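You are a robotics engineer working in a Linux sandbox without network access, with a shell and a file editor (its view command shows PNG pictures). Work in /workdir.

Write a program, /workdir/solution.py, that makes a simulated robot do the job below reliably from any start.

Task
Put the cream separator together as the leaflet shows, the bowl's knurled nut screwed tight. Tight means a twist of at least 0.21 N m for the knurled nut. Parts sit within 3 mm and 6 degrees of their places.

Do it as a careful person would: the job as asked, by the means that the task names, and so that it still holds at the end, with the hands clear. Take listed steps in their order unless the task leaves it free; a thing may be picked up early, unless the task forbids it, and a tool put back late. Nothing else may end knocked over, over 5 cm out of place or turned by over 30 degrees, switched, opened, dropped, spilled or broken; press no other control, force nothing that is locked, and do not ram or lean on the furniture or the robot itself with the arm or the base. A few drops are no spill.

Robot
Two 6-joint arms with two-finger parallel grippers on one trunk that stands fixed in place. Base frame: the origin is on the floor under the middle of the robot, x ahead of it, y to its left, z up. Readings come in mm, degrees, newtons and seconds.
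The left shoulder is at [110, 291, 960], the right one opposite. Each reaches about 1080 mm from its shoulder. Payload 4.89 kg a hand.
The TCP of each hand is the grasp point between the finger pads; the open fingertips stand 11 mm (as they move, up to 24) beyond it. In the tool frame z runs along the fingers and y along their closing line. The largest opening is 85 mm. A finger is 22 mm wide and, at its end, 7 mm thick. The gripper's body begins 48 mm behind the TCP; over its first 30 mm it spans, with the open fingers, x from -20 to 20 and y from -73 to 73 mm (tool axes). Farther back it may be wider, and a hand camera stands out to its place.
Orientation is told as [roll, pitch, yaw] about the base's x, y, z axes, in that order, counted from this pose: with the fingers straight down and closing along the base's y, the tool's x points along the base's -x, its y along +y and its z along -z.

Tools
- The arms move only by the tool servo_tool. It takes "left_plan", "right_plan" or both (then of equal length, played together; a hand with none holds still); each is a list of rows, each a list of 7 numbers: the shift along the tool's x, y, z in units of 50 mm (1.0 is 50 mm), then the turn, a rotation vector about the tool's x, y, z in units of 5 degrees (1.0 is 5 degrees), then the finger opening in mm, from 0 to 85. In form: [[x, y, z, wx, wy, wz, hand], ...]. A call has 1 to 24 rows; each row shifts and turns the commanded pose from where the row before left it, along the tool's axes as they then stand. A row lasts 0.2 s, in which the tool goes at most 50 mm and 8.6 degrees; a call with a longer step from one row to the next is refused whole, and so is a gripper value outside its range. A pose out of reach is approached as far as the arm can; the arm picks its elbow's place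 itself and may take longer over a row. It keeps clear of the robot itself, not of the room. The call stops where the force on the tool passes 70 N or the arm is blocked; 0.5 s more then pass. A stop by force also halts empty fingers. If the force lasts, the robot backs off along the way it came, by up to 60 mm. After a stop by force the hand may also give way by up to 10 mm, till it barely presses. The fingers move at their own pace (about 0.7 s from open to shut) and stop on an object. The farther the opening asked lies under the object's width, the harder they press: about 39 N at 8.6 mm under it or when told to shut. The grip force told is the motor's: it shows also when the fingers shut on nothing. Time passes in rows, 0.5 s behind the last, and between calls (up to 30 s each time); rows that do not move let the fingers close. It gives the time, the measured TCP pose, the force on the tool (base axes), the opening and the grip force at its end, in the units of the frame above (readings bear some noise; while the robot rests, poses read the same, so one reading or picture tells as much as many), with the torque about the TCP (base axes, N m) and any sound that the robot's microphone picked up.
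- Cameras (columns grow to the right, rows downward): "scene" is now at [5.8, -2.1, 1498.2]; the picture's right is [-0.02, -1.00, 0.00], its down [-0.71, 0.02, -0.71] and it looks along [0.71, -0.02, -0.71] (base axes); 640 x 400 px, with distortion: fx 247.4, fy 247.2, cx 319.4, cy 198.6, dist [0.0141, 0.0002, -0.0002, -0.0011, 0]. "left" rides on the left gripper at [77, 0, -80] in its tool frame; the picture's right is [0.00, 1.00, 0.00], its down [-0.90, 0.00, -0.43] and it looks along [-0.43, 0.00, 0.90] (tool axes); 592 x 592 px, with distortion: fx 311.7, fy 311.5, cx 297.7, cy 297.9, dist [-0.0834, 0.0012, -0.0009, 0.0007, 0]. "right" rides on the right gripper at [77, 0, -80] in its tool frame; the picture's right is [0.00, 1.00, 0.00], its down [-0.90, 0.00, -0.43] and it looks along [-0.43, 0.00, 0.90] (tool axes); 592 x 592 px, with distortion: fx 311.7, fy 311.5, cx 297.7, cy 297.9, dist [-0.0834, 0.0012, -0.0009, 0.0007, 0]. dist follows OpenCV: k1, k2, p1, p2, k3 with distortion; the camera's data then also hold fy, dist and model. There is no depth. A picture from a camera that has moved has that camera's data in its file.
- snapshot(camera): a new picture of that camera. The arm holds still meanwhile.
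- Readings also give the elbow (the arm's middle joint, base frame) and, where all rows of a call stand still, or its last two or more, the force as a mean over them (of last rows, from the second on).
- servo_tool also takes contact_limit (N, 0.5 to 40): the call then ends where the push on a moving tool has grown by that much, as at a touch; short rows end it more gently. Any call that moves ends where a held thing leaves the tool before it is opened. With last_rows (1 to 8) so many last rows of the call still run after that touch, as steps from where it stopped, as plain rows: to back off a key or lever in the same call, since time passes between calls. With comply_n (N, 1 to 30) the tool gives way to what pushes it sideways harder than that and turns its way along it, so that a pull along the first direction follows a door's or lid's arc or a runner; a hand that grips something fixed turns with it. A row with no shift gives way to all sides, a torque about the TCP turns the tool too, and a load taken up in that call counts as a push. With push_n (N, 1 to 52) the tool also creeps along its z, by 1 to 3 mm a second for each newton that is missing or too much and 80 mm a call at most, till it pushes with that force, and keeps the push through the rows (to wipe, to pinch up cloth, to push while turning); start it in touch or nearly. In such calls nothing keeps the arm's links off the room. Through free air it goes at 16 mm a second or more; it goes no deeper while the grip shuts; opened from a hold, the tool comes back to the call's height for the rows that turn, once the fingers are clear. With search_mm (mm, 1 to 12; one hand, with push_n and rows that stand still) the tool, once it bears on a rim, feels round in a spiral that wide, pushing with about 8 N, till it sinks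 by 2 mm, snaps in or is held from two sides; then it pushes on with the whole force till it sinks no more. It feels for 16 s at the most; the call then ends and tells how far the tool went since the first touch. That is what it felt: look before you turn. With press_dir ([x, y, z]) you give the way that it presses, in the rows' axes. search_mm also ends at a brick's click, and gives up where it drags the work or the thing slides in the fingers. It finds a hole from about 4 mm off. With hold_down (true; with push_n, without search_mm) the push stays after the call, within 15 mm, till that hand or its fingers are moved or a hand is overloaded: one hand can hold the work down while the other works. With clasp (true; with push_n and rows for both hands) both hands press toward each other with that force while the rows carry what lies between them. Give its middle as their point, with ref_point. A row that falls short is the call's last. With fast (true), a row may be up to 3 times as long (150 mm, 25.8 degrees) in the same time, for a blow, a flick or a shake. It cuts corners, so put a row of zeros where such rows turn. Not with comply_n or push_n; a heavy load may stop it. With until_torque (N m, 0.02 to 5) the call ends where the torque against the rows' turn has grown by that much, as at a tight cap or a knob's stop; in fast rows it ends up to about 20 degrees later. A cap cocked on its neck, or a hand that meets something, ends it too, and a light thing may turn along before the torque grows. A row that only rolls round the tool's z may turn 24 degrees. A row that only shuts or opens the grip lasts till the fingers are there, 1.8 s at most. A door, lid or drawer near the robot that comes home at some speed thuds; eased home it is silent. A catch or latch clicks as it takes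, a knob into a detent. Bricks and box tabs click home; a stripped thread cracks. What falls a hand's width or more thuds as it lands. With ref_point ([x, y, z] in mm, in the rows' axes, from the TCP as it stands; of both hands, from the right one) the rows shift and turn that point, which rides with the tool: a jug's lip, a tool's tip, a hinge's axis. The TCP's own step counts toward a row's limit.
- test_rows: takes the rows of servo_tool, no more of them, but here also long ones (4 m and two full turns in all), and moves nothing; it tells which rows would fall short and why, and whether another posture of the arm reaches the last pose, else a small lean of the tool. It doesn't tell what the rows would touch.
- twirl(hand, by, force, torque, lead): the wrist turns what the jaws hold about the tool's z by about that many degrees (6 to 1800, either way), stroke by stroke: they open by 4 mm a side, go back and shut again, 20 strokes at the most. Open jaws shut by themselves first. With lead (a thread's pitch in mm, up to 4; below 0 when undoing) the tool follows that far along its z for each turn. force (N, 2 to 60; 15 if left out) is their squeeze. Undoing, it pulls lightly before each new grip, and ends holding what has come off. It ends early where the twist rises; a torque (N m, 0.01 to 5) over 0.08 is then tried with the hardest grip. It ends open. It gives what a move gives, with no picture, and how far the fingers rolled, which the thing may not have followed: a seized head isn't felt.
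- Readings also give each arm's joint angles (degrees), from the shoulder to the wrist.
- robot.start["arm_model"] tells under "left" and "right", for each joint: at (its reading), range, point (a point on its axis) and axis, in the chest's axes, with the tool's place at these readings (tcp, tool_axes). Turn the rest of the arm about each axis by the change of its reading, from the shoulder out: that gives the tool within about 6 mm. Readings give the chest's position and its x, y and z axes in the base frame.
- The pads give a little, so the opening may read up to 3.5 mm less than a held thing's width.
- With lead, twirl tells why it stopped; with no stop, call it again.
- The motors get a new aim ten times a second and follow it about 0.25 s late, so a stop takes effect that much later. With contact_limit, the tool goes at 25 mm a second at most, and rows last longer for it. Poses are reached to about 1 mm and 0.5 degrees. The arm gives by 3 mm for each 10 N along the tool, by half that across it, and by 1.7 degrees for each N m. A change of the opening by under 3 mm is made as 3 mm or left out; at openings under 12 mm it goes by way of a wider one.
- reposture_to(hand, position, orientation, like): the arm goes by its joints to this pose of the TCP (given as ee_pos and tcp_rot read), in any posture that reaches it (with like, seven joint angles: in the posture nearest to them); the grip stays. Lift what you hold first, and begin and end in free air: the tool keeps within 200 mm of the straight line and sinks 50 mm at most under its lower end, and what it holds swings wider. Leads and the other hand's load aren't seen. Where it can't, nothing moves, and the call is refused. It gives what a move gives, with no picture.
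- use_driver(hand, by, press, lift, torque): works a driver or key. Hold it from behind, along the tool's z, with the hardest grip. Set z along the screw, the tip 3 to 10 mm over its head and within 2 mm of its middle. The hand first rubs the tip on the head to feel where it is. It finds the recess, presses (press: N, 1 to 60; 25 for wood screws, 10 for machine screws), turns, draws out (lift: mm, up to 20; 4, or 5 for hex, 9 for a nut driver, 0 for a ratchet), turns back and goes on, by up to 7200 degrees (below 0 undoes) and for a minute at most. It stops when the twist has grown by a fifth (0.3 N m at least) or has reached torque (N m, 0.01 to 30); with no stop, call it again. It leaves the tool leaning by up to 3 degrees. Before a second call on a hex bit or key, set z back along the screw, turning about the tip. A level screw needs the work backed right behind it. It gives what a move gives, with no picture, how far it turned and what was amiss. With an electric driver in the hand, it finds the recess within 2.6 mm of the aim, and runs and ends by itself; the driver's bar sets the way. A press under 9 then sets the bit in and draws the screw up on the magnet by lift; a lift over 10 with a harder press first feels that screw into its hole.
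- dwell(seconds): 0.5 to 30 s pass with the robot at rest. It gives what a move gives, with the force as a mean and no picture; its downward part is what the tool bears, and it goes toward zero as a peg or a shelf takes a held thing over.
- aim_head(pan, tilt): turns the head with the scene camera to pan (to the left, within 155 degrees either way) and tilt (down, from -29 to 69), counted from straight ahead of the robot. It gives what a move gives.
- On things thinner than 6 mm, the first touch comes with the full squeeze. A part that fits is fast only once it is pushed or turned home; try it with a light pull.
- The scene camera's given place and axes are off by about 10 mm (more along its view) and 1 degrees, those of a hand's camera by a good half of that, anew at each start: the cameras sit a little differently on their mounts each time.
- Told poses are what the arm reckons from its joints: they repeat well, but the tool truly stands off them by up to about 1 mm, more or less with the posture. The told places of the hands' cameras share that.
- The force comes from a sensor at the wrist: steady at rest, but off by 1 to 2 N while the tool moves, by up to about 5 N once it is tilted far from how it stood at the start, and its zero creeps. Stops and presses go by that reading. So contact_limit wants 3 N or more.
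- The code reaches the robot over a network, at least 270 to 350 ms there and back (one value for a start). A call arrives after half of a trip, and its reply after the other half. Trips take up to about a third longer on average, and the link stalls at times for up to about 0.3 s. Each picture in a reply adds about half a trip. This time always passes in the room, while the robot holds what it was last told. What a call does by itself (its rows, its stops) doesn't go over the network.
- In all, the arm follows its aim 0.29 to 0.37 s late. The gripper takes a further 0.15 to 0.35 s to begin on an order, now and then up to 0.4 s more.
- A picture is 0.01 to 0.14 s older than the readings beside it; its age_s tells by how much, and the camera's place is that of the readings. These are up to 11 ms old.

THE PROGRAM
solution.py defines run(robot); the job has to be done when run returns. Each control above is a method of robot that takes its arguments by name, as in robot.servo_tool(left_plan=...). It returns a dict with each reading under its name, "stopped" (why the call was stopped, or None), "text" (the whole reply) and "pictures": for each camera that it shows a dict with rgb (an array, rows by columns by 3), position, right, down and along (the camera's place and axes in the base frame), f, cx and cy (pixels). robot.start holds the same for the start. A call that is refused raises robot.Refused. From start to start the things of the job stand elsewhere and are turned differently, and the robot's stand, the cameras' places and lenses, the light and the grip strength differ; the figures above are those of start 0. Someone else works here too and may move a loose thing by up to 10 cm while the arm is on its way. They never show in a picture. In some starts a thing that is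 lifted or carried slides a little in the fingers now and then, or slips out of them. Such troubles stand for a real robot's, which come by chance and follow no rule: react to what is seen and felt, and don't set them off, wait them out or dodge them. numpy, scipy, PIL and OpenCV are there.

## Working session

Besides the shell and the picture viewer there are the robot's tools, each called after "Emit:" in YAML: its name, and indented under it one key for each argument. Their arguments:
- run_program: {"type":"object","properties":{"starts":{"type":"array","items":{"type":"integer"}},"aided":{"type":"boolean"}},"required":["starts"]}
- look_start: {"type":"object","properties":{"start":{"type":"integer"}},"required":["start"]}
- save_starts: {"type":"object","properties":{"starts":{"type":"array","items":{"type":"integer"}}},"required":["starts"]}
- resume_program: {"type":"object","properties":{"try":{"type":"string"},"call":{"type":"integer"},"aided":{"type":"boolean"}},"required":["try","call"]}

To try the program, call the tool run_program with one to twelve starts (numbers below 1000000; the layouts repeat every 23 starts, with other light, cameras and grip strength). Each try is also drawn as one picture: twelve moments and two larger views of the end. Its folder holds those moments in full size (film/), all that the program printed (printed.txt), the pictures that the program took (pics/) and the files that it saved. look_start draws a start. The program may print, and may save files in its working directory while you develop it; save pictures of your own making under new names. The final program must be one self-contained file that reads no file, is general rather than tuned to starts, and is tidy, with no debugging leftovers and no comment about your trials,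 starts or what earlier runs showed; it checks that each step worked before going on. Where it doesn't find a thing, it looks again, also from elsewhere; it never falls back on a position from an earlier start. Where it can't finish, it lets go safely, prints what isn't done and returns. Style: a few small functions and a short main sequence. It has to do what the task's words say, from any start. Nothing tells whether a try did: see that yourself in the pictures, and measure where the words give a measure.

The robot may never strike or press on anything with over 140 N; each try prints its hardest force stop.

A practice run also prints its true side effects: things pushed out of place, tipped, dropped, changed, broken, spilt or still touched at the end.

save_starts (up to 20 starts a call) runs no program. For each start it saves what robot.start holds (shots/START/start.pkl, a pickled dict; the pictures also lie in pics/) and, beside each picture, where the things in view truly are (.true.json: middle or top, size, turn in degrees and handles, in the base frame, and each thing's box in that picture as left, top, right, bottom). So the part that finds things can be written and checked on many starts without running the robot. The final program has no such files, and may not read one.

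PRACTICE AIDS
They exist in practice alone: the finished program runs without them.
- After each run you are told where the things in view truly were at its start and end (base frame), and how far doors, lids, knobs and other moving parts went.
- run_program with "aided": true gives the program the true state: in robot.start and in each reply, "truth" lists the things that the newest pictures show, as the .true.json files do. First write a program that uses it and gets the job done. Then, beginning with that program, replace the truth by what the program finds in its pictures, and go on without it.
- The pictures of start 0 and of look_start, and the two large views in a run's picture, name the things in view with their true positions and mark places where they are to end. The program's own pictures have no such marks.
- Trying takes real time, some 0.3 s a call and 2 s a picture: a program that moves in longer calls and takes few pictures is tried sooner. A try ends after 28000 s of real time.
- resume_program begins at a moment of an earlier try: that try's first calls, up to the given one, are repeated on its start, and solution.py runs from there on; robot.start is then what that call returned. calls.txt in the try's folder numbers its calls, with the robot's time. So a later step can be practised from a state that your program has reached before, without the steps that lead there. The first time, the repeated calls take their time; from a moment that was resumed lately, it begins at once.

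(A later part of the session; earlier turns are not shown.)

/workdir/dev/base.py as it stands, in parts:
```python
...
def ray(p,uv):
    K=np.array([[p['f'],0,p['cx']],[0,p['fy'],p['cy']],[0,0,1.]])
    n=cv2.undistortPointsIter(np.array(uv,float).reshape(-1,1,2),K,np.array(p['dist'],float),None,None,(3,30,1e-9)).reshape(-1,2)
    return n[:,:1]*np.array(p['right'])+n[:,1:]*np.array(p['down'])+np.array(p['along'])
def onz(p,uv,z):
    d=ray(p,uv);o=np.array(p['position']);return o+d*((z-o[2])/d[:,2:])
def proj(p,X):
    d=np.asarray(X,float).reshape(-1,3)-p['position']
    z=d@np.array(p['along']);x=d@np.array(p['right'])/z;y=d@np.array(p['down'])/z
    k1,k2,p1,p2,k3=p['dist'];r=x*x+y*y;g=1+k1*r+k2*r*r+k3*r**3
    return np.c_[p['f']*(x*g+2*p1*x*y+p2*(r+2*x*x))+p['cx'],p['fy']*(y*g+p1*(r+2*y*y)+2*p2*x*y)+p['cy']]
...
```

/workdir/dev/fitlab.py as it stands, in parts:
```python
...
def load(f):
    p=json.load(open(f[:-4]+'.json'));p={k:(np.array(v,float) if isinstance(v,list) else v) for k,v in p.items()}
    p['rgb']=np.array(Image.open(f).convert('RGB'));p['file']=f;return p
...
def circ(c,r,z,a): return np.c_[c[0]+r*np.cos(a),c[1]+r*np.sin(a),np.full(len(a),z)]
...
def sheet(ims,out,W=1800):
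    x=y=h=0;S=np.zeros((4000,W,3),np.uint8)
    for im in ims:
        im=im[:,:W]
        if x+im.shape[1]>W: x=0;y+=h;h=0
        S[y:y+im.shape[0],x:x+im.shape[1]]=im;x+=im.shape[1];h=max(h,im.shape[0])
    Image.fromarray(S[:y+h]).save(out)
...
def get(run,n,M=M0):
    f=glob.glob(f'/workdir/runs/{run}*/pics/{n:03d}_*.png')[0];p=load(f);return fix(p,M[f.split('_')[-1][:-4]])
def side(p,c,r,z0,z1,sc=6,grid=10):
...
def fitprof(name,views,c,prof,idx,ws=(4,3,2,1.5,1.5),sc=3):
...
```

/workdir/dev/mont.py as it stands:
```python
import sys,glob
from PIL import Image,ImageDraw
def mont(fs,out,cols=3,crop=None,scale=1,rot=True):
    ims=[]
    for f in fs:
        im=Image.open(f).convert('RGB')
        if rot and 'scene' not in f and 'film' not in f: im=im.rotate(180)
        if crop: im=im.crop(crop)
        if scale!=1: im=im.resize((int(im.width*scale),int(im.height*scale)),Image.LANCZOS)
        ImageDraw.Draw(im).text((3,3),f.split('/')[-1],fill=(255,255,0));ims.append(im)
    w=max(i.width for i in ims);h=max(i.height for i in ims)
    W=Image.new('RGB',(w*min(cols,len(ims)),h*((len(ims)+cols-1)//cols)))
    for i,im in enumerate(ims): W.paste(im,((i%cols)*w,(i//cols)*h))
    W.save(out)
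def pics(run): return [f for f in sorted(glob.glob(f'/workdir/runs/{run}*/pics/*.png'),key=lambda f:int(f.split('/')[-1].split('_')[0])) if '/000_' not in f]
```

View /workdir/pics/m.png

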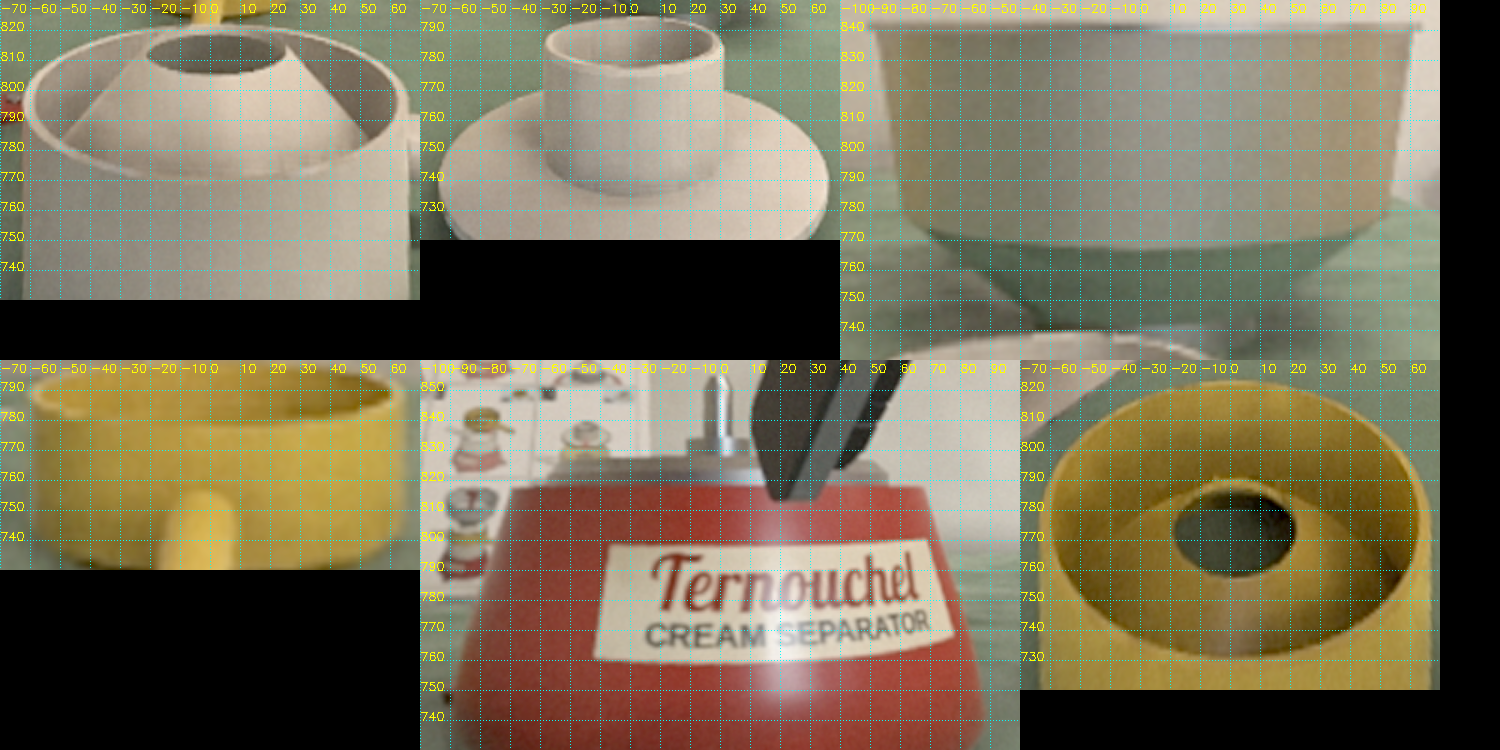

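```bash
cd /workdir/dev; python3 - <<'E'
from fitlab import *
G=lambda *n:[get('006',i) for i in n]
I=[]
I+=fitprof('housing',G(56,61,66),(750,-.2,740),[(0,0),(88,0),(88,20),(67.5,77),(57,77),(57,82),(53,86),(11,86),(11,93),(5,93),(5,115),(0,115)],[3,5,6,7,8],ws=(2,2,1.5,1.5),sc=2)
I+=fitprof('skim',G(74,79),(687.4,-192,740),[(59,0),(62,0),(62,62),(59,62),(59,36),(23,74),(22,72),(59,30)],[1,2,3,5],ws=(5,4,3,2,1.5,1.5),sc=2)
I+=fitprof('chamber',G(84,89),(668,-433,740),[(0,0),(62,4),(62,7),(30,12),(30,47),(27,47),(27,12),(3,10),(0,10)],[2,3,4,5,7],ws=(4,3,2,1.5,1.5),sc=2)
I+=fitprof('tank',G(93,98),(882,-469,740),[(0,0),(26,0),(26,10),(78,40),(88,101),(91,101),(91,103),(86,103),(75,41),(38,18),(10,18),(10,25),(6,25),(6,0)],[3,6,7,8,9,11,12],ws=(4,3,2,1.5,1.5),sc=1.5.__int__())
I+=fitprof('cream',G(103,74,93),(1015,-172,740),[(59,0),(62,0),(62,50),(59,50),(59,14),(22,36),(20,36),(59,8)],[1,2,3,6],ws=(4,3,2,1.5,1.5),sc=2)[:1]
sheet(I,'../pics/m.png',1800)
E
```

```text
housing [751.56   0.04 740.  ] res 0.15 [(66.9, 77.3), (56.0, 81.2), (51.9, 85.7), (11.0, 85.6), (11.0, 93.3)]
skim [ 689.04 -192.47  740.  ] res 0.37 [(60.5, -1.8), (60.0, 63.2), (60.0, 63.2), (25.0, 74.2)]
chamber [ 668.88 -433.84  740.  ] res 0.16 [(62.3, 7.9), (29.5, 10.9), (28.8, 47.1), (26.7, 47.1), (3.6, 11.5)]
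tank [ 883.02 -470.14  740.  ] res 0.1 [(79.5, 42.2), (90.5, 103.0), (84.4, 103.1), (76.5, 43.6), (38.3, 19.0), (8.7, 39.0), (5.1, 24.1)]
cream [1018.2  -172.07  740.  ] res 0.27 [(62.9, 6.0), (60.2, 49.8), (60.3, 49.8), (20.4, 30.8)]
```

View /workdir/pics/m.png

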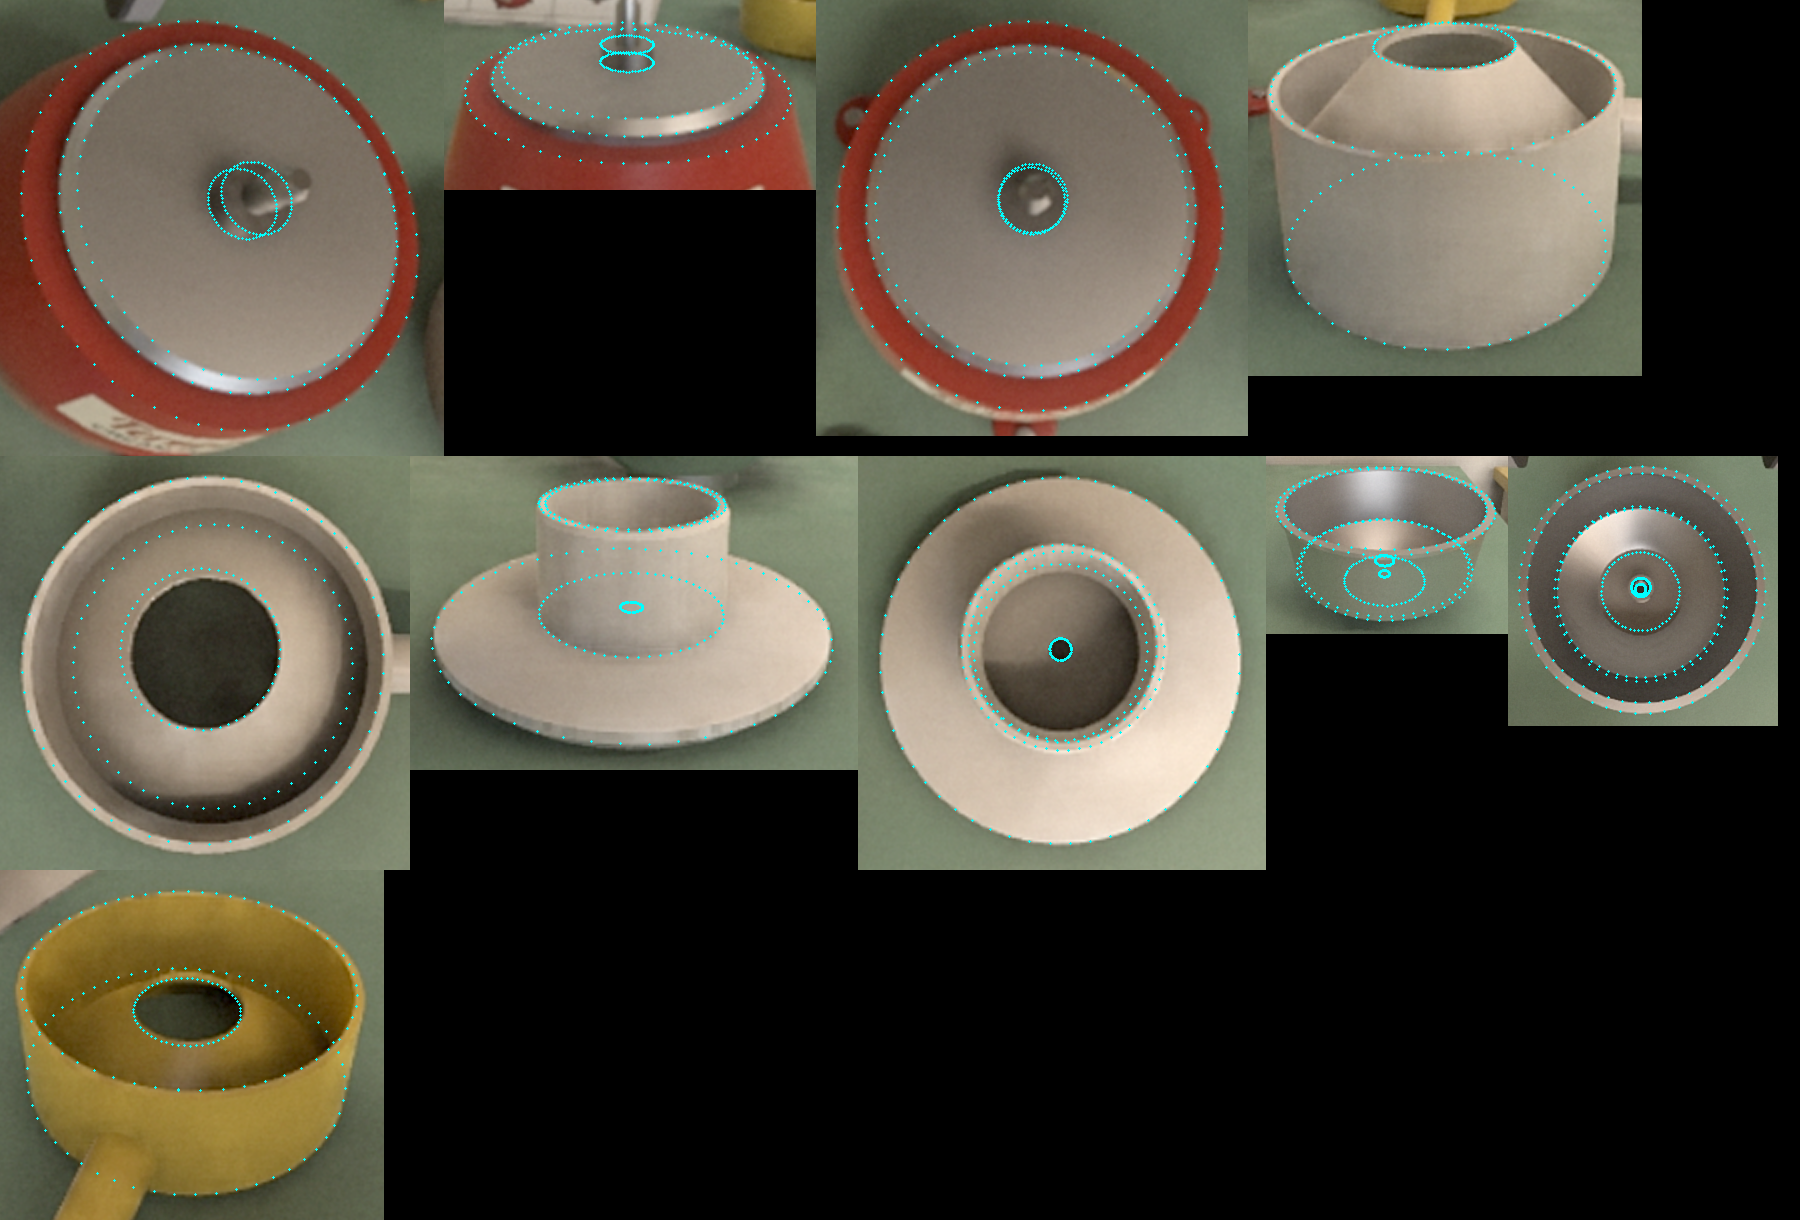

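```bash
cd /workdir
mkdir -p src; cat > src/10_motion.py <<'E'
"""Assembles the cream separator in the order of its leaflet."""
from dataclasses import dataclass

import cv2
import numpy as np
from scipy.optimize import least_squares
from scipy.spatial.transform import Rotation

TABLE = 740.0
UP = np.array([0.0, 0.0, 1.0])
FINGERS_DOWN = np.diag([-1.0, 1.0, -1.0])
CAMERA_IN_TOOL = np.array([77.0, 0.0, -80.0])


class Trouble(Exception):
    """A step did not go as planned."""


# ---------------------------------------------------------------- geometry

def turn(vector):
    """Rotation matrix of a rotation vector in degrees."""
    return cv2.Rodrigues(np.radians(np.asarray(vector, float)))[0]


def turn_vector(matrix):
    return Rotation.from_matrix(matrix).as_rotvec(degrees=True)


def wrap(degrees):
    return (degrees + 180.0) % 360.0 - 180.0


def heading(vector):
    return np.degrees(np.arctan2(vector[1], vector[0]))


def towards(degrees):
    return np.array([np.cos(np.radians(degrees)), np.sin(np.radians(degrees)), 0.0])


def unit(vectors):
    return vectors / np.maximum(np.linalg.norm(vectors, axis=-1, keepdims=True), 1e-9)


def swing(a, b):
    """The least rotation that takes direction a to direction b."""
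    axis = np.cross(a, b)
    return turn(unit(axis) * np.degrees(np.arctan2(np.linalg.norm(axis), a @ b)))


@dataclass
class Pose:
    p: np.ndarray
    R: np.ndarray

    def __matmul__(self, other):
        return Pose(self.p + self.R @ other.p, self.R @ other.R)

    def inverse(self):
        return Pose(-self.R.T @ self.p, self.R.T)

    def apply(self, points):
        return np.asarray(points) @ self.R.T + self.p

    def shifted(self, shift):
        return Pose(self.p + shift, self.R)

    def at_height(self, z):
        return self.shifted((z - self.p[2]) * UP)


def upright(x, y, z, yaw=0.0):
    return Pose(np.array([x, y, z], float), turn(yaw * UP))


def tool_axes(yaw, lean=0.0, roll=0.0):
    """Fingers down, their tips swung by lean away from the camera and by roll along the closing line."""
    return turn(yaw * UP) @ turn([roll, 0, 0]) @ turn([0, -lean, 0]) @ FINGERS_DOWN


# ---------------------------------------------------------------- arms

class Arm:
    def __init__(self, robot, side):
        self.robot, self.side = robot, side
        self.sign = 1 if side == "left" else -1
        self.base = np.array([60.0, 420.0 * self.sign, 960.0])
        self.mount = np.zeros(6)
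        self.read(robot.start)
        self.opening = min(self.width, 85.0)

    def read(self, reply):
        angles = Rotation.from_euler("xyz", reply[self.side + "_tcp_rot"], degrees=True)
        self.pose = Pose(np.array(reply[self.side + "_ee_pos"], float), angles.as_matrix() @ FINGERS_DOWN)
        self.force = np.array(reply[self.side + "_force"], float)
        self.moment = np.array(reply[self.side + "_moment"], float)
        self.width = reply[self.side + "_grip_width"]
        self.reply = reply
        return reply

    def bearing(self, point):
        return heading(np.asarray(point)[:2] - self.base[:2])

    def spare(self, pose):
        """Roughly how many mm the arm has to spare at this pose; below 0 it cannot take it."""
        wrist = pose.p - 242 * pose.R[:, 2] - self.base
        radius = np.hypot(*wrist[:2])
        if radius < 250:
            return -1.0
        plane = heading(wrist) + self.sign * np.degrees(np.arcsin(134 / radius))
        link = unit(np.cross(pose.R[:, 2], towards(plane + 90)))
        forearm = wrist - 100 * link
        roll = np.degrees(np.arccos(np.clip(-link @ pose.R[:, 0], -1, 1)))
        return min(815 - np.hypot(forearm @ towards(plane), forearm[2]), 3 * (168 - roll))

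    def yaw_and_lean(self, pose):
        """Splits an orientation into a yaw within the wrist's range and the rest."""
        level = swing(pose.R[:, 2], -UP) @ pose.R
        bearing = self.bearing(pose.p - 242 * pose.R[:, 2])
        yaw = bearing + wrap(heading(-level[:, 0]) - bearing)
        return yaw, turn_vector(turn(-yaw * UP) @ pose.R @ FINGERS_DOWN)

    def line(self, start, end, step):
        """Poses along a straight line, eased at both ends."""
        (yaw0, lean0), (yaw1, lean1) = self.yaw_and_lean(start), self.yaw_and_lean(end)
        angle = np.hypot(yaw1 - yaw0, np.linalg.norm(lean1 - lean0))
        count = int(np.ceil(max(np.linalg.norm(end.p - start.p) / step, angle / 7.5, 1)))
        shares = np.cumsum([0.5] + [1.0] * (count - 1) + [0.5]) / count if count > 1 else [1.0]
        return [Pose(start.p + s * (end.p - start.p),
                     turn((yaw0 + s * (yaw1 - yaw0)) * UP) @ turn(lean0 + s * (lean1 - lean0)) @ FINGERS_DOWN)
                for s in shares]

    def send(self, rows, **options):
        plan = [[float(v) for v in row] + [float(self.opening)] for row in rows]
        return self.read(self.robot.servo_tool(**{self.side + "_plan": plan}, **options))

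    def move(self, *poses, step=45.0, **options):
        """Goes through the poses; returns why it was stopped, or None."""
        path = [self.pose]
        for pose in poses:
            path += self.line(path[-1], pose, step)
        path.append(path[-1])
        steps = [a.inverse() @ b for a, b in zip(path, path[1:])]
        rows = [[*(s.p / 50), *(turn_vector(s.R) / 5)] for s in steps]
        for first in range(0, len(rows), 24):
            if self.send(rows[first:first + 24], **options)["stopped"]:
                return self.reply["stopped"]
        return None

    def grip(self, opening):
        self.opening = float(np.clip(opening, 0, 85))
        self.send([[0] * 6] * 3)
E
cat src/10_motion.py > solution.py; cat >> solution.py <<'E'
def run(robot):
    import os,time
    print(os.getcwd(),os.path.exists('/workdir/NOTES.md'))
    p=robot.start['pictures']['scene'];im=p['rgb'].astype(float)
    red=((im[...,0]>2.2*im[...,1])&(im[...,0]>50)).astype(np.uint8);red[:,440:]=0;red[:100]=0
    n,l,st,c=cv2.connectedComponentsWithStats(cv2.morphologyEx(red,cv2.MORPH_CLOSE,np.ones((9,9))));u,v=c[1+st[1:,4].argmax()]
    d=p['along']+(u-p['cx'])/p['f']*p['right']+(v-p['cy'])/p['f']*p['down'];H=p['position']+d*(785-p['position'][2])/d[2];H[0]+=20
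    arms=[Arm(robot,'left'),Arm(robot,'right')];print(H)
    park=lambda a:a.move(a.pose.at_height(1100),Pose(np.array([520,480*a.sign,1100.]),tool_axes(0)))
    def snap(a):
        q=robot.snapshot(camera=a.side)['pictures'][a.side]
        print(a.side[0],a.pose.inverse().apply(q['position']).round(1),end=' ')
    park(arms[1])
    for a in arms:
        for x,y,z in((620,420,1090),(840,420,1070),(740,100,1070)):
            T=Pose(np.array([x,y*a.sign,z],float),tool_axes(0));a.move(T);snap(a)
        b=a.bearing(H);T=Pose(np.array([H[0],H[1],990.]),tool_axes(b))
        while a.spare(T)<15:T=T.shifted(-5*towards(b))
        a.move(T);snap(a)
        for yaw in(0,-100,100):
            a.move(Pose(T.p-70*UP,tool_axes(b+yaw)));snap(a)
        if a.side=='left':
            T=Pose(np.array([H[0]+215,H[1]+130,900.]),tool_axes(0,50))
            while a.spare(T)<5:T=T.shifted(-5*towards(0))
            a.move(a.pose.at_height(990),T.at_height(990),T);snap(a)
        park(a)
E
```

```text
(no output)
```

Emit:
run_program:
  starts: [1,6,7,16,17]

```text
start 1: the program ran to its end; ended at 77 s after 36 calls; force stops 0; side effects: none; picture: runs/007_start1/film.png
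truly, at the start (base frame, mm): bowl base middle [702.0, 619.0, 781.0], turned -9.0 degrees; rubber seal middle [808.0, 358.0, 766.0], turned -92.0 degrees; cone disc middle [635.0, 279.0, 771.0], turned -92.0 degrees; cone disc middle [638.0, 364.0, 771.0], turned -92.0 degrees; cone disc middle [641.0, 449.0, 771.0], turned -92.0 degrees; cone disc middle [720.0, 276.0, 771.0], turned -92.0 degrees; cone disc middle [723.0, 361.0, 771.0], turned -92.0 degrees; cone disc middle [726.0, 446.0, 771.0], turned -92.0 degrees; necked top disc middle [805.0, 273.0, 778.0], turned -92.0 degrees; bowl hood middle [817.0, 624.0, 768.0], turned -49.0 degrees; skim milk spout middle [680.0, -79.0, 777.0], turned -69.0 degrees; cream spout middle [991.0, -115.0, 765.0], turned -3.0 degrees; float chamber middle [635.0, -322.0, 763.0], turned -139.0 degrees; float middle [1015.0, 16.0, 756.0], turned 162.0 degrees; milk tank middle [870.0, -352.0, 791.0], turned 106.0 degrees; tap peg middle [655.0, 518.0, 747.0], turned -115.0 degrees
truly, at the end (base frame, mm): bowl base middle [702.0, 619.0, 781.0], turned -9.0 degrees; rubber seal middle [808.0, 358.0, 766.0], turned -92.0 degrees; cone disc middle [635.0, 279.0, 771.0], turned -92.0 degrees; cone disc middle [638.0, 364.0, 771.0], turned -92.0 degrees; cone disc middle [641.0, 449.0, 771.0], turned -92.0 degrees; cone disc middle [720.0, 276.0, 771.0], turned -92.0 degrees; cone disc middle [723.0, 361.0, 771.0], turned -92.0 degrees; cone disc middle [726.0, 446.0, 771.0], turned -92.0 degrees; necked top disc middle [805.0, 273.0, 778.0], turned -92.0 degrees; bowl hood middle [817.0, 624.0, 768.0], turned -49.0 degrees; skim milk spout middle [680.0, -79.0, 777.0], turned -69.0 degrees; cream spout middle [991.0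, -115.0, 765.0], turned -3.0 degrees; float chamber middle [635.0, -322.0, 763.0], turned -139.0 degrees; float middle [1015.0, 16.0, 756.0], turned 162.0 degrees; milk tank middle [870.0, -352.0, 791.0], turned 106.0 degrees; tap peg middle [655.0, 518.0, 747.0], turned -115.0 degrees
/workdir/runs/007_start1 True
[700.93216953  92.17253017 785.        ]
l [ 77.1  -0.  -79.7] l [ 77.6   0.1 -79.5] l [ 76.9   0.5 -79.5] l [ 77.3  -0.  -79.7] l [ 77.2  -0.4 -79.9] l [ 76.6  -0.4 -79.4] l [ 77.    0.4 -79.6] l [ 77.2   0.1 -80.1] r [ 77.   -0.9 -80. ] r [ 77.1  -0.8 -80.1] r [ 77.   -1.2 -79.9] r [ 78.1  -0.9 -80. ] r [ 77.9  -0.5 -80.2] r [ 76.5  -0.5 -80.1] r [ 77.2   0.8 -80.3]

start 6: the program ran to its end; ended at 78 s after 36 calls; force stops 0; side effects: none; picture: runs/007_start6/film.png
truly, at the start (base frame, mm): bowl base middle [707.0, 531.0, 781.0], turned -3.0 degrees; rubber seal middle [858.0, 230.0, 766.0], turned -92.0 degrees; cone disc middle [686.0, 150.0, 771.0], turned -92.0 degrees; cone disc middle [689.0, 235.0, 771.0], turned -92.0 degrees; cone disc middle [691.0, 320.0, 771.0], turned -92.0 degrees; cone disc middle [771.0, 147.0, 771.0], turned -92.0 degrees; cone disc middle [773.0, 232.0, 771.0], turned -92.0 degrees; cone disc middle [776.0, 317.0, 771.0], turned -92.0 degrees; necked top disc middle [856.0, 145.0, 778.0], turned -92.0 degrees; bowl hood middle [956.0, 472.0, 768.0], turned -173.0 degrees; skim milk spout middle [661.0, -235.0, 777.0], turned 94.0 degrees; cream spout middle [854.0, -268.0, 765.0], turned -106.0 degrees; float chamber middle [684.0, -526.0, 763.0], turned 77.0 degrees; float middle [637.0, 26.0, 756.0], turned -152.0 degrees; milk tank middle [875.0, -497.0, 791.0], turned 179.0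 degrees; tap peg middle [625.0, 336.0, 750.0], turned 17.0 degrees
truly, at the end (base frame, mm): bowl base middle [707.0, 531.0, 781.0], turned -3.0 degrees; rubber seal middle [858.0, 230.0, 766.0], turned -92.0 degrees; cone disc middle [686.0, 150.0, 771.0], turned -92.0 degrees; cone disc middle [689.0, 235.0, 771.0], turned -92.0 degrees; cone disc middle [691.0, 320.0, 771.0], turned -92.0 degrees; cone disc middle [771.0, 147.0, 771.0], turned -92.0 degrees; cone disc middle [773.0, 232.0, 771.0], turned -92.0 degrees; cone disc middle [776.0, 317.0, 771.0], turned -92.0 degrees; necked top disc middle [856.0, 145.0, 778.0], turned -92.0 degrees; bowl hood middle [956.0, 472.0, 768.0], turned -173.0 degrees; skim milk spout middle [661.0, -235.0, 777.0], turned 94.0 degrees; cream spout middle [854.0, -268.0, 765.0], turned -106.0 degrees; float chamber middle [684.0, -526.0, 763.0], turned 77.0 degrees; float middle [637.0, 26.0, 756.0], turned -152.0 degrees; milk tank middle [875.0, -497.0, 791.0], turned 179.0 degrees; tap peg middle [625.0, 336.0, 750.0], turned 17.0 degrees
/workdir/runs/007_start6 True
[708.19793163   5.86362266 785.        ]
l [ 77.6   0.1 -79.3] l [ 77.4   0.2 -79.7] l [ 77.3   0.5 -79.3] l [ 77.2  -0.  -79.6] l [ 77.4   0.2 -79.4] l [ 77.   -0.3 -79.5] l [ 76.7   0.4 -79.4] l [ 77.2   0.3 -79.9] r [ 78.   -1.1 -80.1] r [ 78.   -0.6 -79.9] r [ 77.8  -0.9 -79.7] r [ 78.2  -0.  -80.1] r [ 77.8   0.1 -80.1] r [ 76.8  -0.7 -80.1] r [ 76.6   0.8 -79.8]

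start 7: the program ran to its end; ended at 74 s after 36 calls; force stops 0; side effects: none; picture: runs/007_start7/film.png
truly, at the start (base frame, mm): bowl base middle [807.0, 556.0, 781.0], turned 12.0 degrees; rubber seal middle [866.0, 325.0, 766.0], turned -91.0 degrees; cone disc middle [695.0, 241.0, 771.0], turned -91.0 degrees; cone disc middle [696.0, 326.0, 771.0], turned -91.0 degrees; cone disc middle [697.0, 411.0, 771.0], turned -91.0 degrees; cone disc middle [780.0, 240.0, 771.0], turned -91.0 degrees; cone disc middle [781.0, 325.0, 771.0], turned -91.0 degrees; cone disc middle [782.0, 410.0, 771.0], turned -91.0 degrees; necked top disc middle [865.0, 240.0, 778.0], turned -91.0 degrees; bowl hood middle [976.0, 524.0, 768.0], turned 146.0 degrees; skim milk spout middle [717.0, -224.0, 777.0], turned 86.0 degrees; cream spout middle [880.0, -171.0, 765.0], turned -99.0 degrees; float chamber middle [840.0, -463.0, 763.0], turned -134.0 degrees; float middle [719.0, 153.0, 756.0], turned 99.0 degrees; milk tank middle [1095.0, -342.0, 791.0], turned -96.0 degrees; tap peg middle [985.0, 228.0, 747.0], turned 9.0 degrees
truly, at the end (base frame, mm): bowl base middle [807.0, 556.0, 781.0], turned 12.0 degrees; rubber seal middle [866.0, 325.0, 766.0], turned -91.0 degrees; cone disc middle [695.0, 241.0, 771.0], turned -91.0 degrees; cone disc middle [696.0, 326.0, 771.0], turned -91.0 degrees; cone disc middle [697.0, 411.0, 771.0], turned -91.0 degrees; cone disc middle [780.0, 240.0, 771.0], turned -91.0 degrees; cone disc middle [781.0, 325.0, 771.0], turned -91.0 degrees; cone disc middle [782.0, 410.0, 771.0], turned -91.0 degrees; necked top disc middle [865.0, 240.0, 778.0], turned -91.0 degrees; bowl hood middle [976.0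, 524.0, 768.0], turned 146.0 degrees; skim milk spout middle [717.0, -224.0, 777.0], turned 86.0 degrees; cream spout middle [880.0, -171.0, 765.0], turned -99.0 degrees; float middle [719.0, 153.0, 756.0], turned 99.0 degrees; milk tank middle [1095.0, -342.0, 791.0], turned -96.0 degrees; tap peg middle [985.0, 228.0, 747.0], turned 9.0 degrees; knurled nut middle [962.0, 375.0, 746.0], turned -130.0 degrees
/workdir/runs/007_start7 True
[781.93822515  51.99335203 785.        ]
l [ 77.2  -0.3 -79.5] l [ 77.3  -0.3 -79.2] l [ 77.2  -0.4 -79.3] l [ 77.   -0.2 -79.8] l [ 77.3  -0.4 -79.8] l [ 76.5  -0.4 -79.4] l [ 77.2   0.5 -79.6] l [ 77.6   0.1 -79.8] r [ 76.8  -0.7 -80. ] r [ 76.7  -0.5 -79.8] r [ 76.8  -1.1 -80. ] r [ 77.2  -0.9 -80.1] r [ 77.2  -0.6 -80. ] r [ 76.1  -0.1 -79.9] r [ 77.4   0.1 -80.1]

start 16: the program ran to its end; ended at 73 s after 35 calls; force stops 0; side effects: none; picture: runs/007_start16/film.png
truly, at the start (base frame, mm): bowl base middle [688.0, 376.0, 781.0], turned -165.0 degrees; rubber seal middle [957.0, 149.0, 766.0], turned -101.0 degrees; cone disc middle [774.0, 97.0, 771.0], turned -101.0 degrees; cone disc middle [790.0, 180.0, 771.0], turned -101.0 degrees; cone disc middle [805.0, 264.0, 771.0], turned -101.0 degrees; cone disc middle [858.0, 81.0, 771.0], turned -101.0 degrees; cone disc middle [873.0, 165.0, 771.0], turned -101.0 degrees; cone disc middle [889.0, 248.0, 771.0], turned -101.0 degrees; necked top disc middle [941.0, 66.0, 778.0], turned -101.0 degrees; bowl hood middle [903.0, 504.0, 768.0], turned 159.0 degrees; skim milk spout middle [768.0, -272.0, 777.0], turned -104.0 degrees; cream spout middle [1100.0, -216.0, 765.0], turned 83.0 degrees; float chamber middle [712.0, -539.0, 763.0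], turned -142.0 degrees; float middle [657.0, -65.0, 756.0], turned 20.0 degrees; milk tank middle [941.0, -552.0, 791.0], turned -41.0 degrees; tap peg middle [943.0, 418.0, 747.0], turned -112.0 degrees
truly, at the end (base frame, mm): bowl base middle [688.0, 376.0, 781.0], turned -165.0 degrees; rubber seal middle [957.0, 149.0, 766.0], turned -101.0 degrees; cone disc middle [774.0, 97.0, 771.0], turned -101.0 degrees; cone disc middle [790.0, 180.0, 771.0], turned -101.0 degrees; cone disc middle [805.0, 264.0, 771.0], turned -101.0 degrees; cone disc middle [858.0, 81.0, 771.0], turned -101.0 degrees; cone disc middle [873.0, 165.0, 771.0], turned -101.0 degrees; cone disc middle [889.0, 248.0, 771.0], turned -101.0 degrees; necked top disc middle [941.0, 66.0, 778.0], turned -101.0 degrees; bowl hood middle [903.0, 504.0, 768.0], turned 159.0 degrees; skim milk spout middle [768.0, -272.0, 777.0], turned -104.0 degrees; cream spout middle [1100.0, -216.0, 765.0], turned 83.0 degrees; float chamber middle [712.0, -539.0, 763.0], turned -142.0 degrees; float middle [657.0, -65.0, 756.0], turned 20.0 degrees; milk tank middle [941.0, -552.0, 791.0], turned -41.0 degrees; tap peg middle [943.0, 418.0, 747.0], turned -112.0 degrees
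/workdir/runs/007_start16 True
[758.05543835 -59.17090173 785.        ]
l [ 76.9  -0.3 -79.8] l [ 76.9  -0.5 -79.4] l [ 76.7  -0.2 -79.7] l [ 76.9  -0.2 -79.7] l [ 76.6  -0.5 -79.6] l [ 76.6  -0.1 -79.7] l [ 77.3   0.1 -79.8] l [ 77.   -0.2 -80. ] r [ 76.4  -0.4 -80. ] r [ 76.6  -0.2 -80. ] r [ 76.3  -0.2 -79.9] r [ 76.5  -0.6 -80.3] r [ 76.5  -0.5 -80. ] r [ 76.7   0.3 -80.2] r [ 77.6  -0.1 -80.2]

start 17: the program ran to its end; ended at 73 s after 36 calls; force stops 0; side effects: none; picture: runs/007_start17/film.png
truly, at the start (base frame, mm): bowl base middle [694.0, 582.0, 781.0], turned 153.0 degrees; rubber seal middle [857.0, 363.0, 766.0], turned -85.0 degrees; cone disc middle [694.0, 264.0, 771.0], turned -85.0 degrees; cone disc middle [687.0, 349.0, 771.0], turned -85.0 degrees; cone disc middle [680.0, 433.0, 771.0], turned -85.0 degrees; cone disc middle [779.0, 271.0, 771.0], turned -85.0 degrees; cone disc middle [772.0, 356.0, 771.0], turned -85.0 degrees; cone disc middle [765.0, 440.0, 771.0], turned -85.0 degrees; necked top disc middle [864.0, 278.0, 778.0], turned -85.0 degrees; bowl hood middle [798.0, 583.0, 768.0], turned 104.0 degrees; skim milk spout middle [742.0, -180.0, 777.0], turned 68.0 degrees; cream spout middle [1038.0, -51.0, 765.0], turned 16.0 degrees; float chamber middle [758.0, -432.0, 763.0], turned -118.0 degrees; float middle [967.0, 272.0, 756.0], turned 107.0 degrees; milk tank middle [1022.0, -302.0, 791.0], turned 78.0 degrees; tap peg middle [905.0, 469.0, 750.0], turned 0.0 degrees
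truly, at the end (base frame, mm): bowl base middle [694.0, 582.0, 781.0], turned 153.0 degrees; rubber seal middle [857.0, 363.0, 766.0], turned -85.0 degrees; cone disc middle [694.0, 264.0, 771.0], turned -85.0 degrees; cone disc middle [687.0, 349.0, 771.0], turned -85.0 degrees; cone disc middle [680.0, 433.0, 771.0], turned -85.0 degrees; cone disc middle [779.0, 271.0, 771.0], turned -85.0 degrees; cone disc middle [772.0, 356.0, 771.0], turned -85.0 degrees; cone disc middle [765.0, 440.0, 771.0], turned -85.0 degrees; necked top disc middle [864.0, 278.0, 778.0], turned -85.0 degrees; bowl hood middle [798.0, 583.0, 768.0], turned 104.0 degrees; skim milk spout middle [742.0, -180.0, 777.0], turned 68.0 degrees; cream spout middle [1038.0, -51.0, 765.0], turned 16.0 degrees; float chamber middle [758.0, -432.0, 763.0], turned -118.0 degrees; float middle [967.0, 272.0, 756.0], turned 107.0 degrees; milk tank middle [1022.0, -302.0, 791.0], turned 78.0 degrees; tap peg middle [905.0, 469.0, 750.0], turned 0.0 degrees
/workdir/runs/007_start17 True
[772.26782107  70.24367903 785.        ]
l [ 76.8   0.3 -79.4] l [ 76.3   0.1 -79.7] l [ 76.8   0.2 -79.3] l [ 76.6   0.3 -79.7] l [ 76.6   0.2 -79.5] l [ 77.2   0.1 -79.6] l [ 76.6  -0.2 -79.4] l [ 77.1  -0.2 -79.4] r [ 77.3   1.1 -80.1] r [ 77.1   0.9 -80.9] r [ 77.    0.7 -79.9] r [ 76.4   0.4 -80.1] r [ 76.6   0.8 -80.4] r [ 78.    0.3 -80. ] r [ 76.   -0.6 -80.2]
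```

```bash
ls /workdir/runs
```

```text
003_start0
004_start0
005_start1
006_start0
007_start1
007_start16
007_start17
007_start6
007_start7
```

```bash
cd /workdir
python3 - <<'E'
import sys;sys.path.insert(0,'/workdir/dev')
from mont import *
mont([pics(f'007_start{s}/'[:-1]+'/..//007_start%d'%s if 0 else '')[0:0] or sorted(glob.glob(f'/workdir/runs/007_start{s}/pics/*_left.png'))[-1] for s in (1,6,7,16,17)],'pics/m.png',3,(0,100,592,450),1)
fs=sorted(glob.glob('/workdir/runs/007_start6/pics/*t.png'))[2:]
mont([fs[i] for i in (0,1,2,5,8,9,10,13)],'pics/m2.png',4,None,.75)
E
```

```text
(no output)
```

View /workdir/pics/m.png

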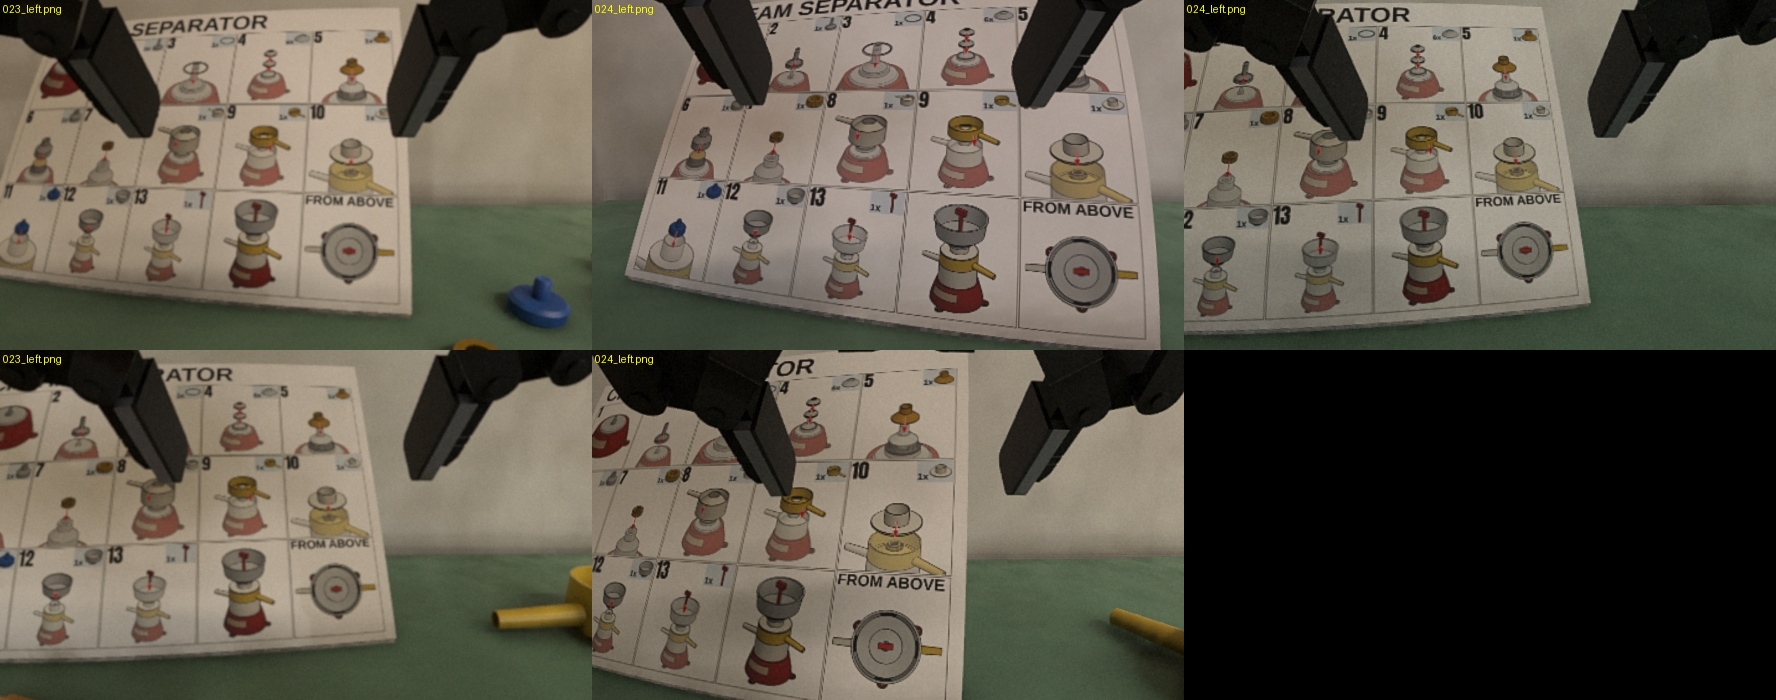

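View /workdir/pics/m2.png

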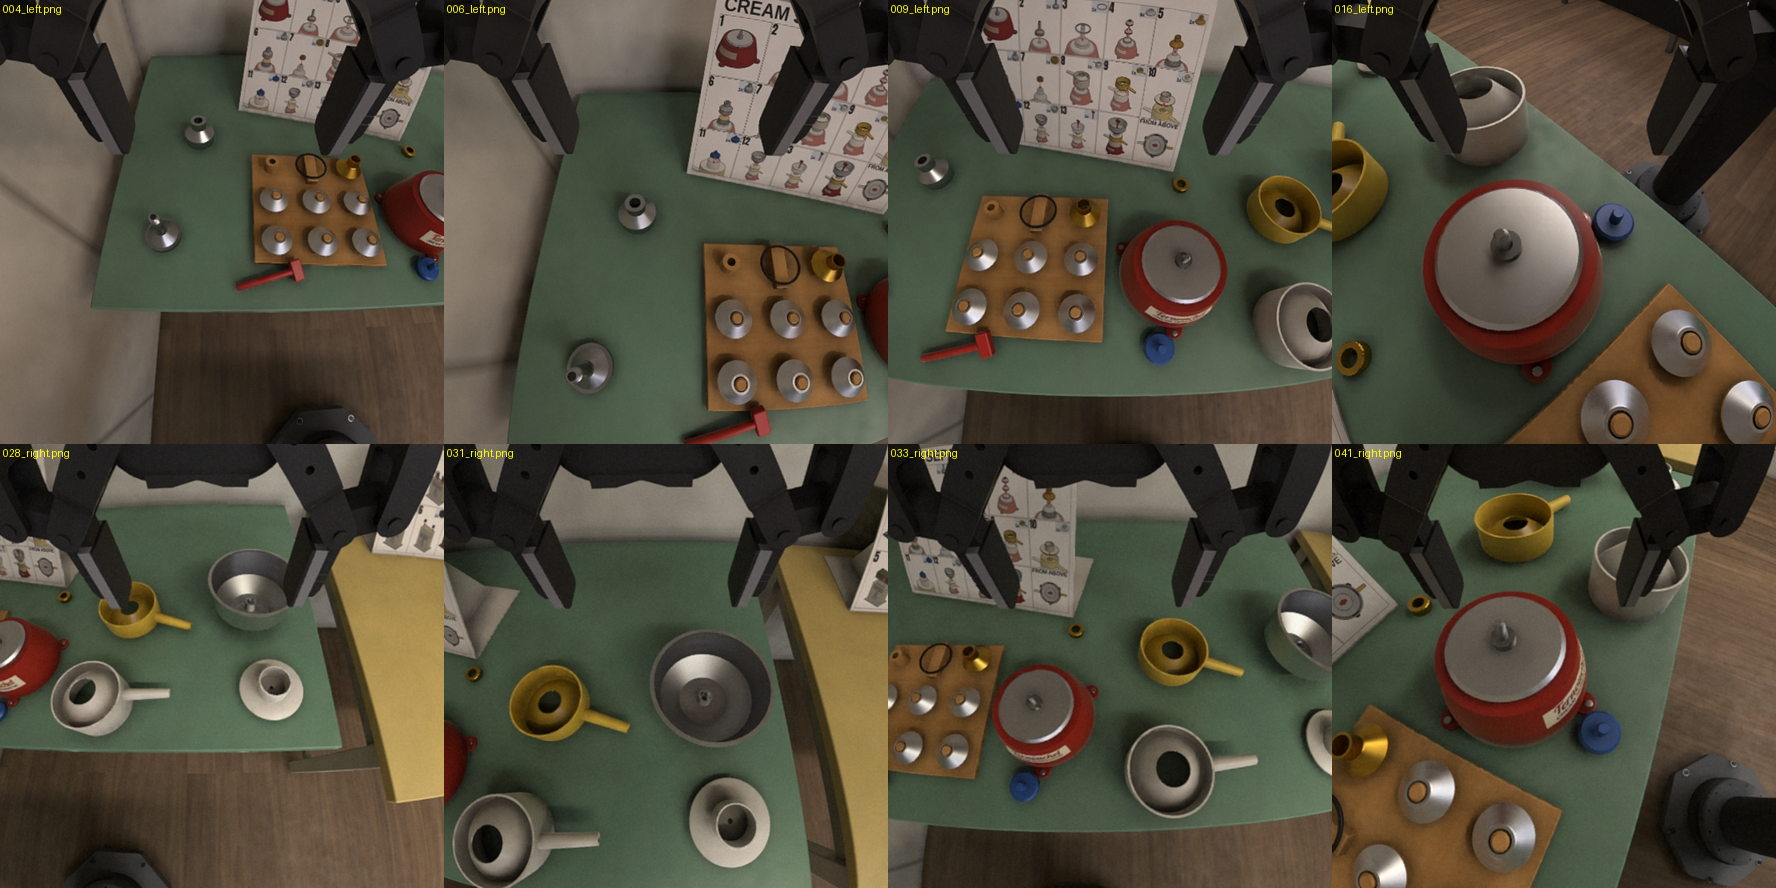

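```bash
cd /workdir
cd dev; cat > col.py <<'E'
from fitlab import *
S={'bowl base':(20,21),'cone disc':(20,10),'necked top disc':(20,10),'bowl hood':(25,31),'skim milk spout':(36,62),'cream spout':(40,20),'float chamber':(45,10),'float':(15,16),'milk tank':(55,30),'rubber seal':(32,2),'board':(40,-12),'tap peg':(1,7)}
out={k:[] for k in S};tb=[]
for s in range(23):
  for c in('left','right'):
    p=load(f'/workdir/shots/{s}/pics/000_{c}.png');im=cv2.GaussianBlur(p['rgb'].astype(np.float32),(0,0),.8)+4
    ch=np.log(im[...,[0,2]]/im[...,1:2]);g=(ch[...,0]<-.08)&(ch[...,1]<-.08);ref=np.median(ch[g],0);lum=np.median(im[g][:,1]);tb.append([*ref,lum])
    for t in json.load(open(f'/workdir/shots/{s}/pics/000_{c}.true.json'))['things']:
      for nm in([t['name']]+(['board'] if t['name']=='cone disc' else [])):
        cc=np.array(t['centre'])
        if 'spout' in nm: a=np.radians(t['yaw']+(180 if 'skim' in nm else 0));cc[:2]-=40*np.array([np.cos(a),np.sin(a)])
        uv=proj(p,circ(cc,S[nm][0],S[nm][1]+t['foot_top_z'][0],np.arange(24)*.2618)).round().astype(int)
        if uv.min()<3 or uv[:,0].max()>588 or uv[:,1].max()>350: continue
        out[nm].append(np.c_[ch[uv[:,1],uv[:,0]]-ref,np.log(im[uv[:,1],uv[:,0],1]/lum)])
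print('table',np.percentile(tb,[0,50,100],axis=0).T.round(2).tolist())
for k,v in out.items():
    if v: print(k,len(v),np.percentile(np.vstack(v),[10,50,90],axis=0).T.round(2).tolist())
E
python3 col.py; python3 - <<'E'
from fitlab import *
def tri(ps,uvs):
    A=np.zeros((3,3));b=np.zeros(3)
    for p,uv in zip(ps,uvs):
        d=ray(p,[uv])[0];d/=np.linalg.norm(d);Mx=np.eye(3)-np.outer(d,d);A+=Mx;b+=Mx@p['position']
    return np.linalg.solve(A,b)
G=lambda *n:[get('006',i) for i in n]
U=lambda x,y,col,row:(591-(70+(x-585*col)/1.3),591-(170+(y-533*row)/1.3))
print('skim pipe tip',tri(G(74,79),[U(1103,256,1,0),U(1686,259,2,0)])-[689,-192.5,740],'root',tri(G(74,79),[U(968,244,1,0),U(1560,254,2,0)])-[689,-192.5,740])
print('cream tip',tri(G(103,84),[U(762,1570,1,2),U(44,713,0,1)])-[1016.5,-172,740])
p=get('006',56);V=lambda x,y:(591-(100+(x-600)/1.5),591-(190+(y-555)/1.5))
print(onz(p,[V(855,846),V(927,846),V(927,884),V(855,884)],754));print(onz(p,[V(896,668),V(882,840),V(901,840),V(887,680),V(905,680)],746))
p=get('006',66);print('feet',onz(p,[U(311,386,0,0),U(199,178,0,0)],747)-[751.5,0,0])
E
```

```text
table [[-0.22, -0.15, -0.09], [-0.35, -0.29, -0.22], [75.24, 95.0, 125.52]]
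bowl base 13 [[0.12, 0.2, 0.26], [0.02, 0.08, 0.24], [-0.41, -0.18, 0.61]]
cone disc 115 [[0.19, 0.29, 0.52], [-0.33, 0.07, 0.22], [-0.21, 0.01, 0.65]]
necked top disc 1 [[0.18, 0.52, 0.9], [-1.21, -0.69, -0.1], [-1.7, -0.32, -0.06]]
bowl hood 3 [[0.08, 0.22, 0.25], [0.01, 0.09, 0.21], [-0.41, -0.11, 0.6]]
skim milk spout 12 [[0.24, 0.26, 0.29], [0.06, 0.1, 0.14], [-0.33, 0.12, 0.45]]
float chamber 10 [[0.22, 0.25, 0.28], [0.07, 0.13, 0.16], [-0.31, 0.44, 0.71]]
float 13 [[-0.34, -0.28, -0.07], [0.3, 0.74, 0.78], [-0.67, -0.42, -0.1]]
board 111 [[0.29, 0.52, 0.55], [-0.41, -0.34, -0.01], [-0.31, -0.11, 0.06]]
tap peg 10 [[0.17, 0.66, 1.28], [-0.19, -0.02, 0.06], [-1.26, -0.7, -0.3]]
skim pipe tip [  -7.42 -144.55   37.96] root [ -3.74 -67.76  44.77]
cream tip [-140.01   -1.99   13.38]
[[708.53 131.47 754.  ]
 [708.56  93.88 754.  ]
 [689.53  94.17 754.  ]
 [689.5  131.14 754.  ]]
[[810.52 109.79 746.  ]
 [711.63 117.55 746.  ]
 [711.64 107.29 746.  ]
 [802.96 115.12 746.  ]
 [802.97 104.5  746.  ]]
feet [[-93.34  -1.33 747.  ]
 [ 45.71  79.46 747.  ]]
```

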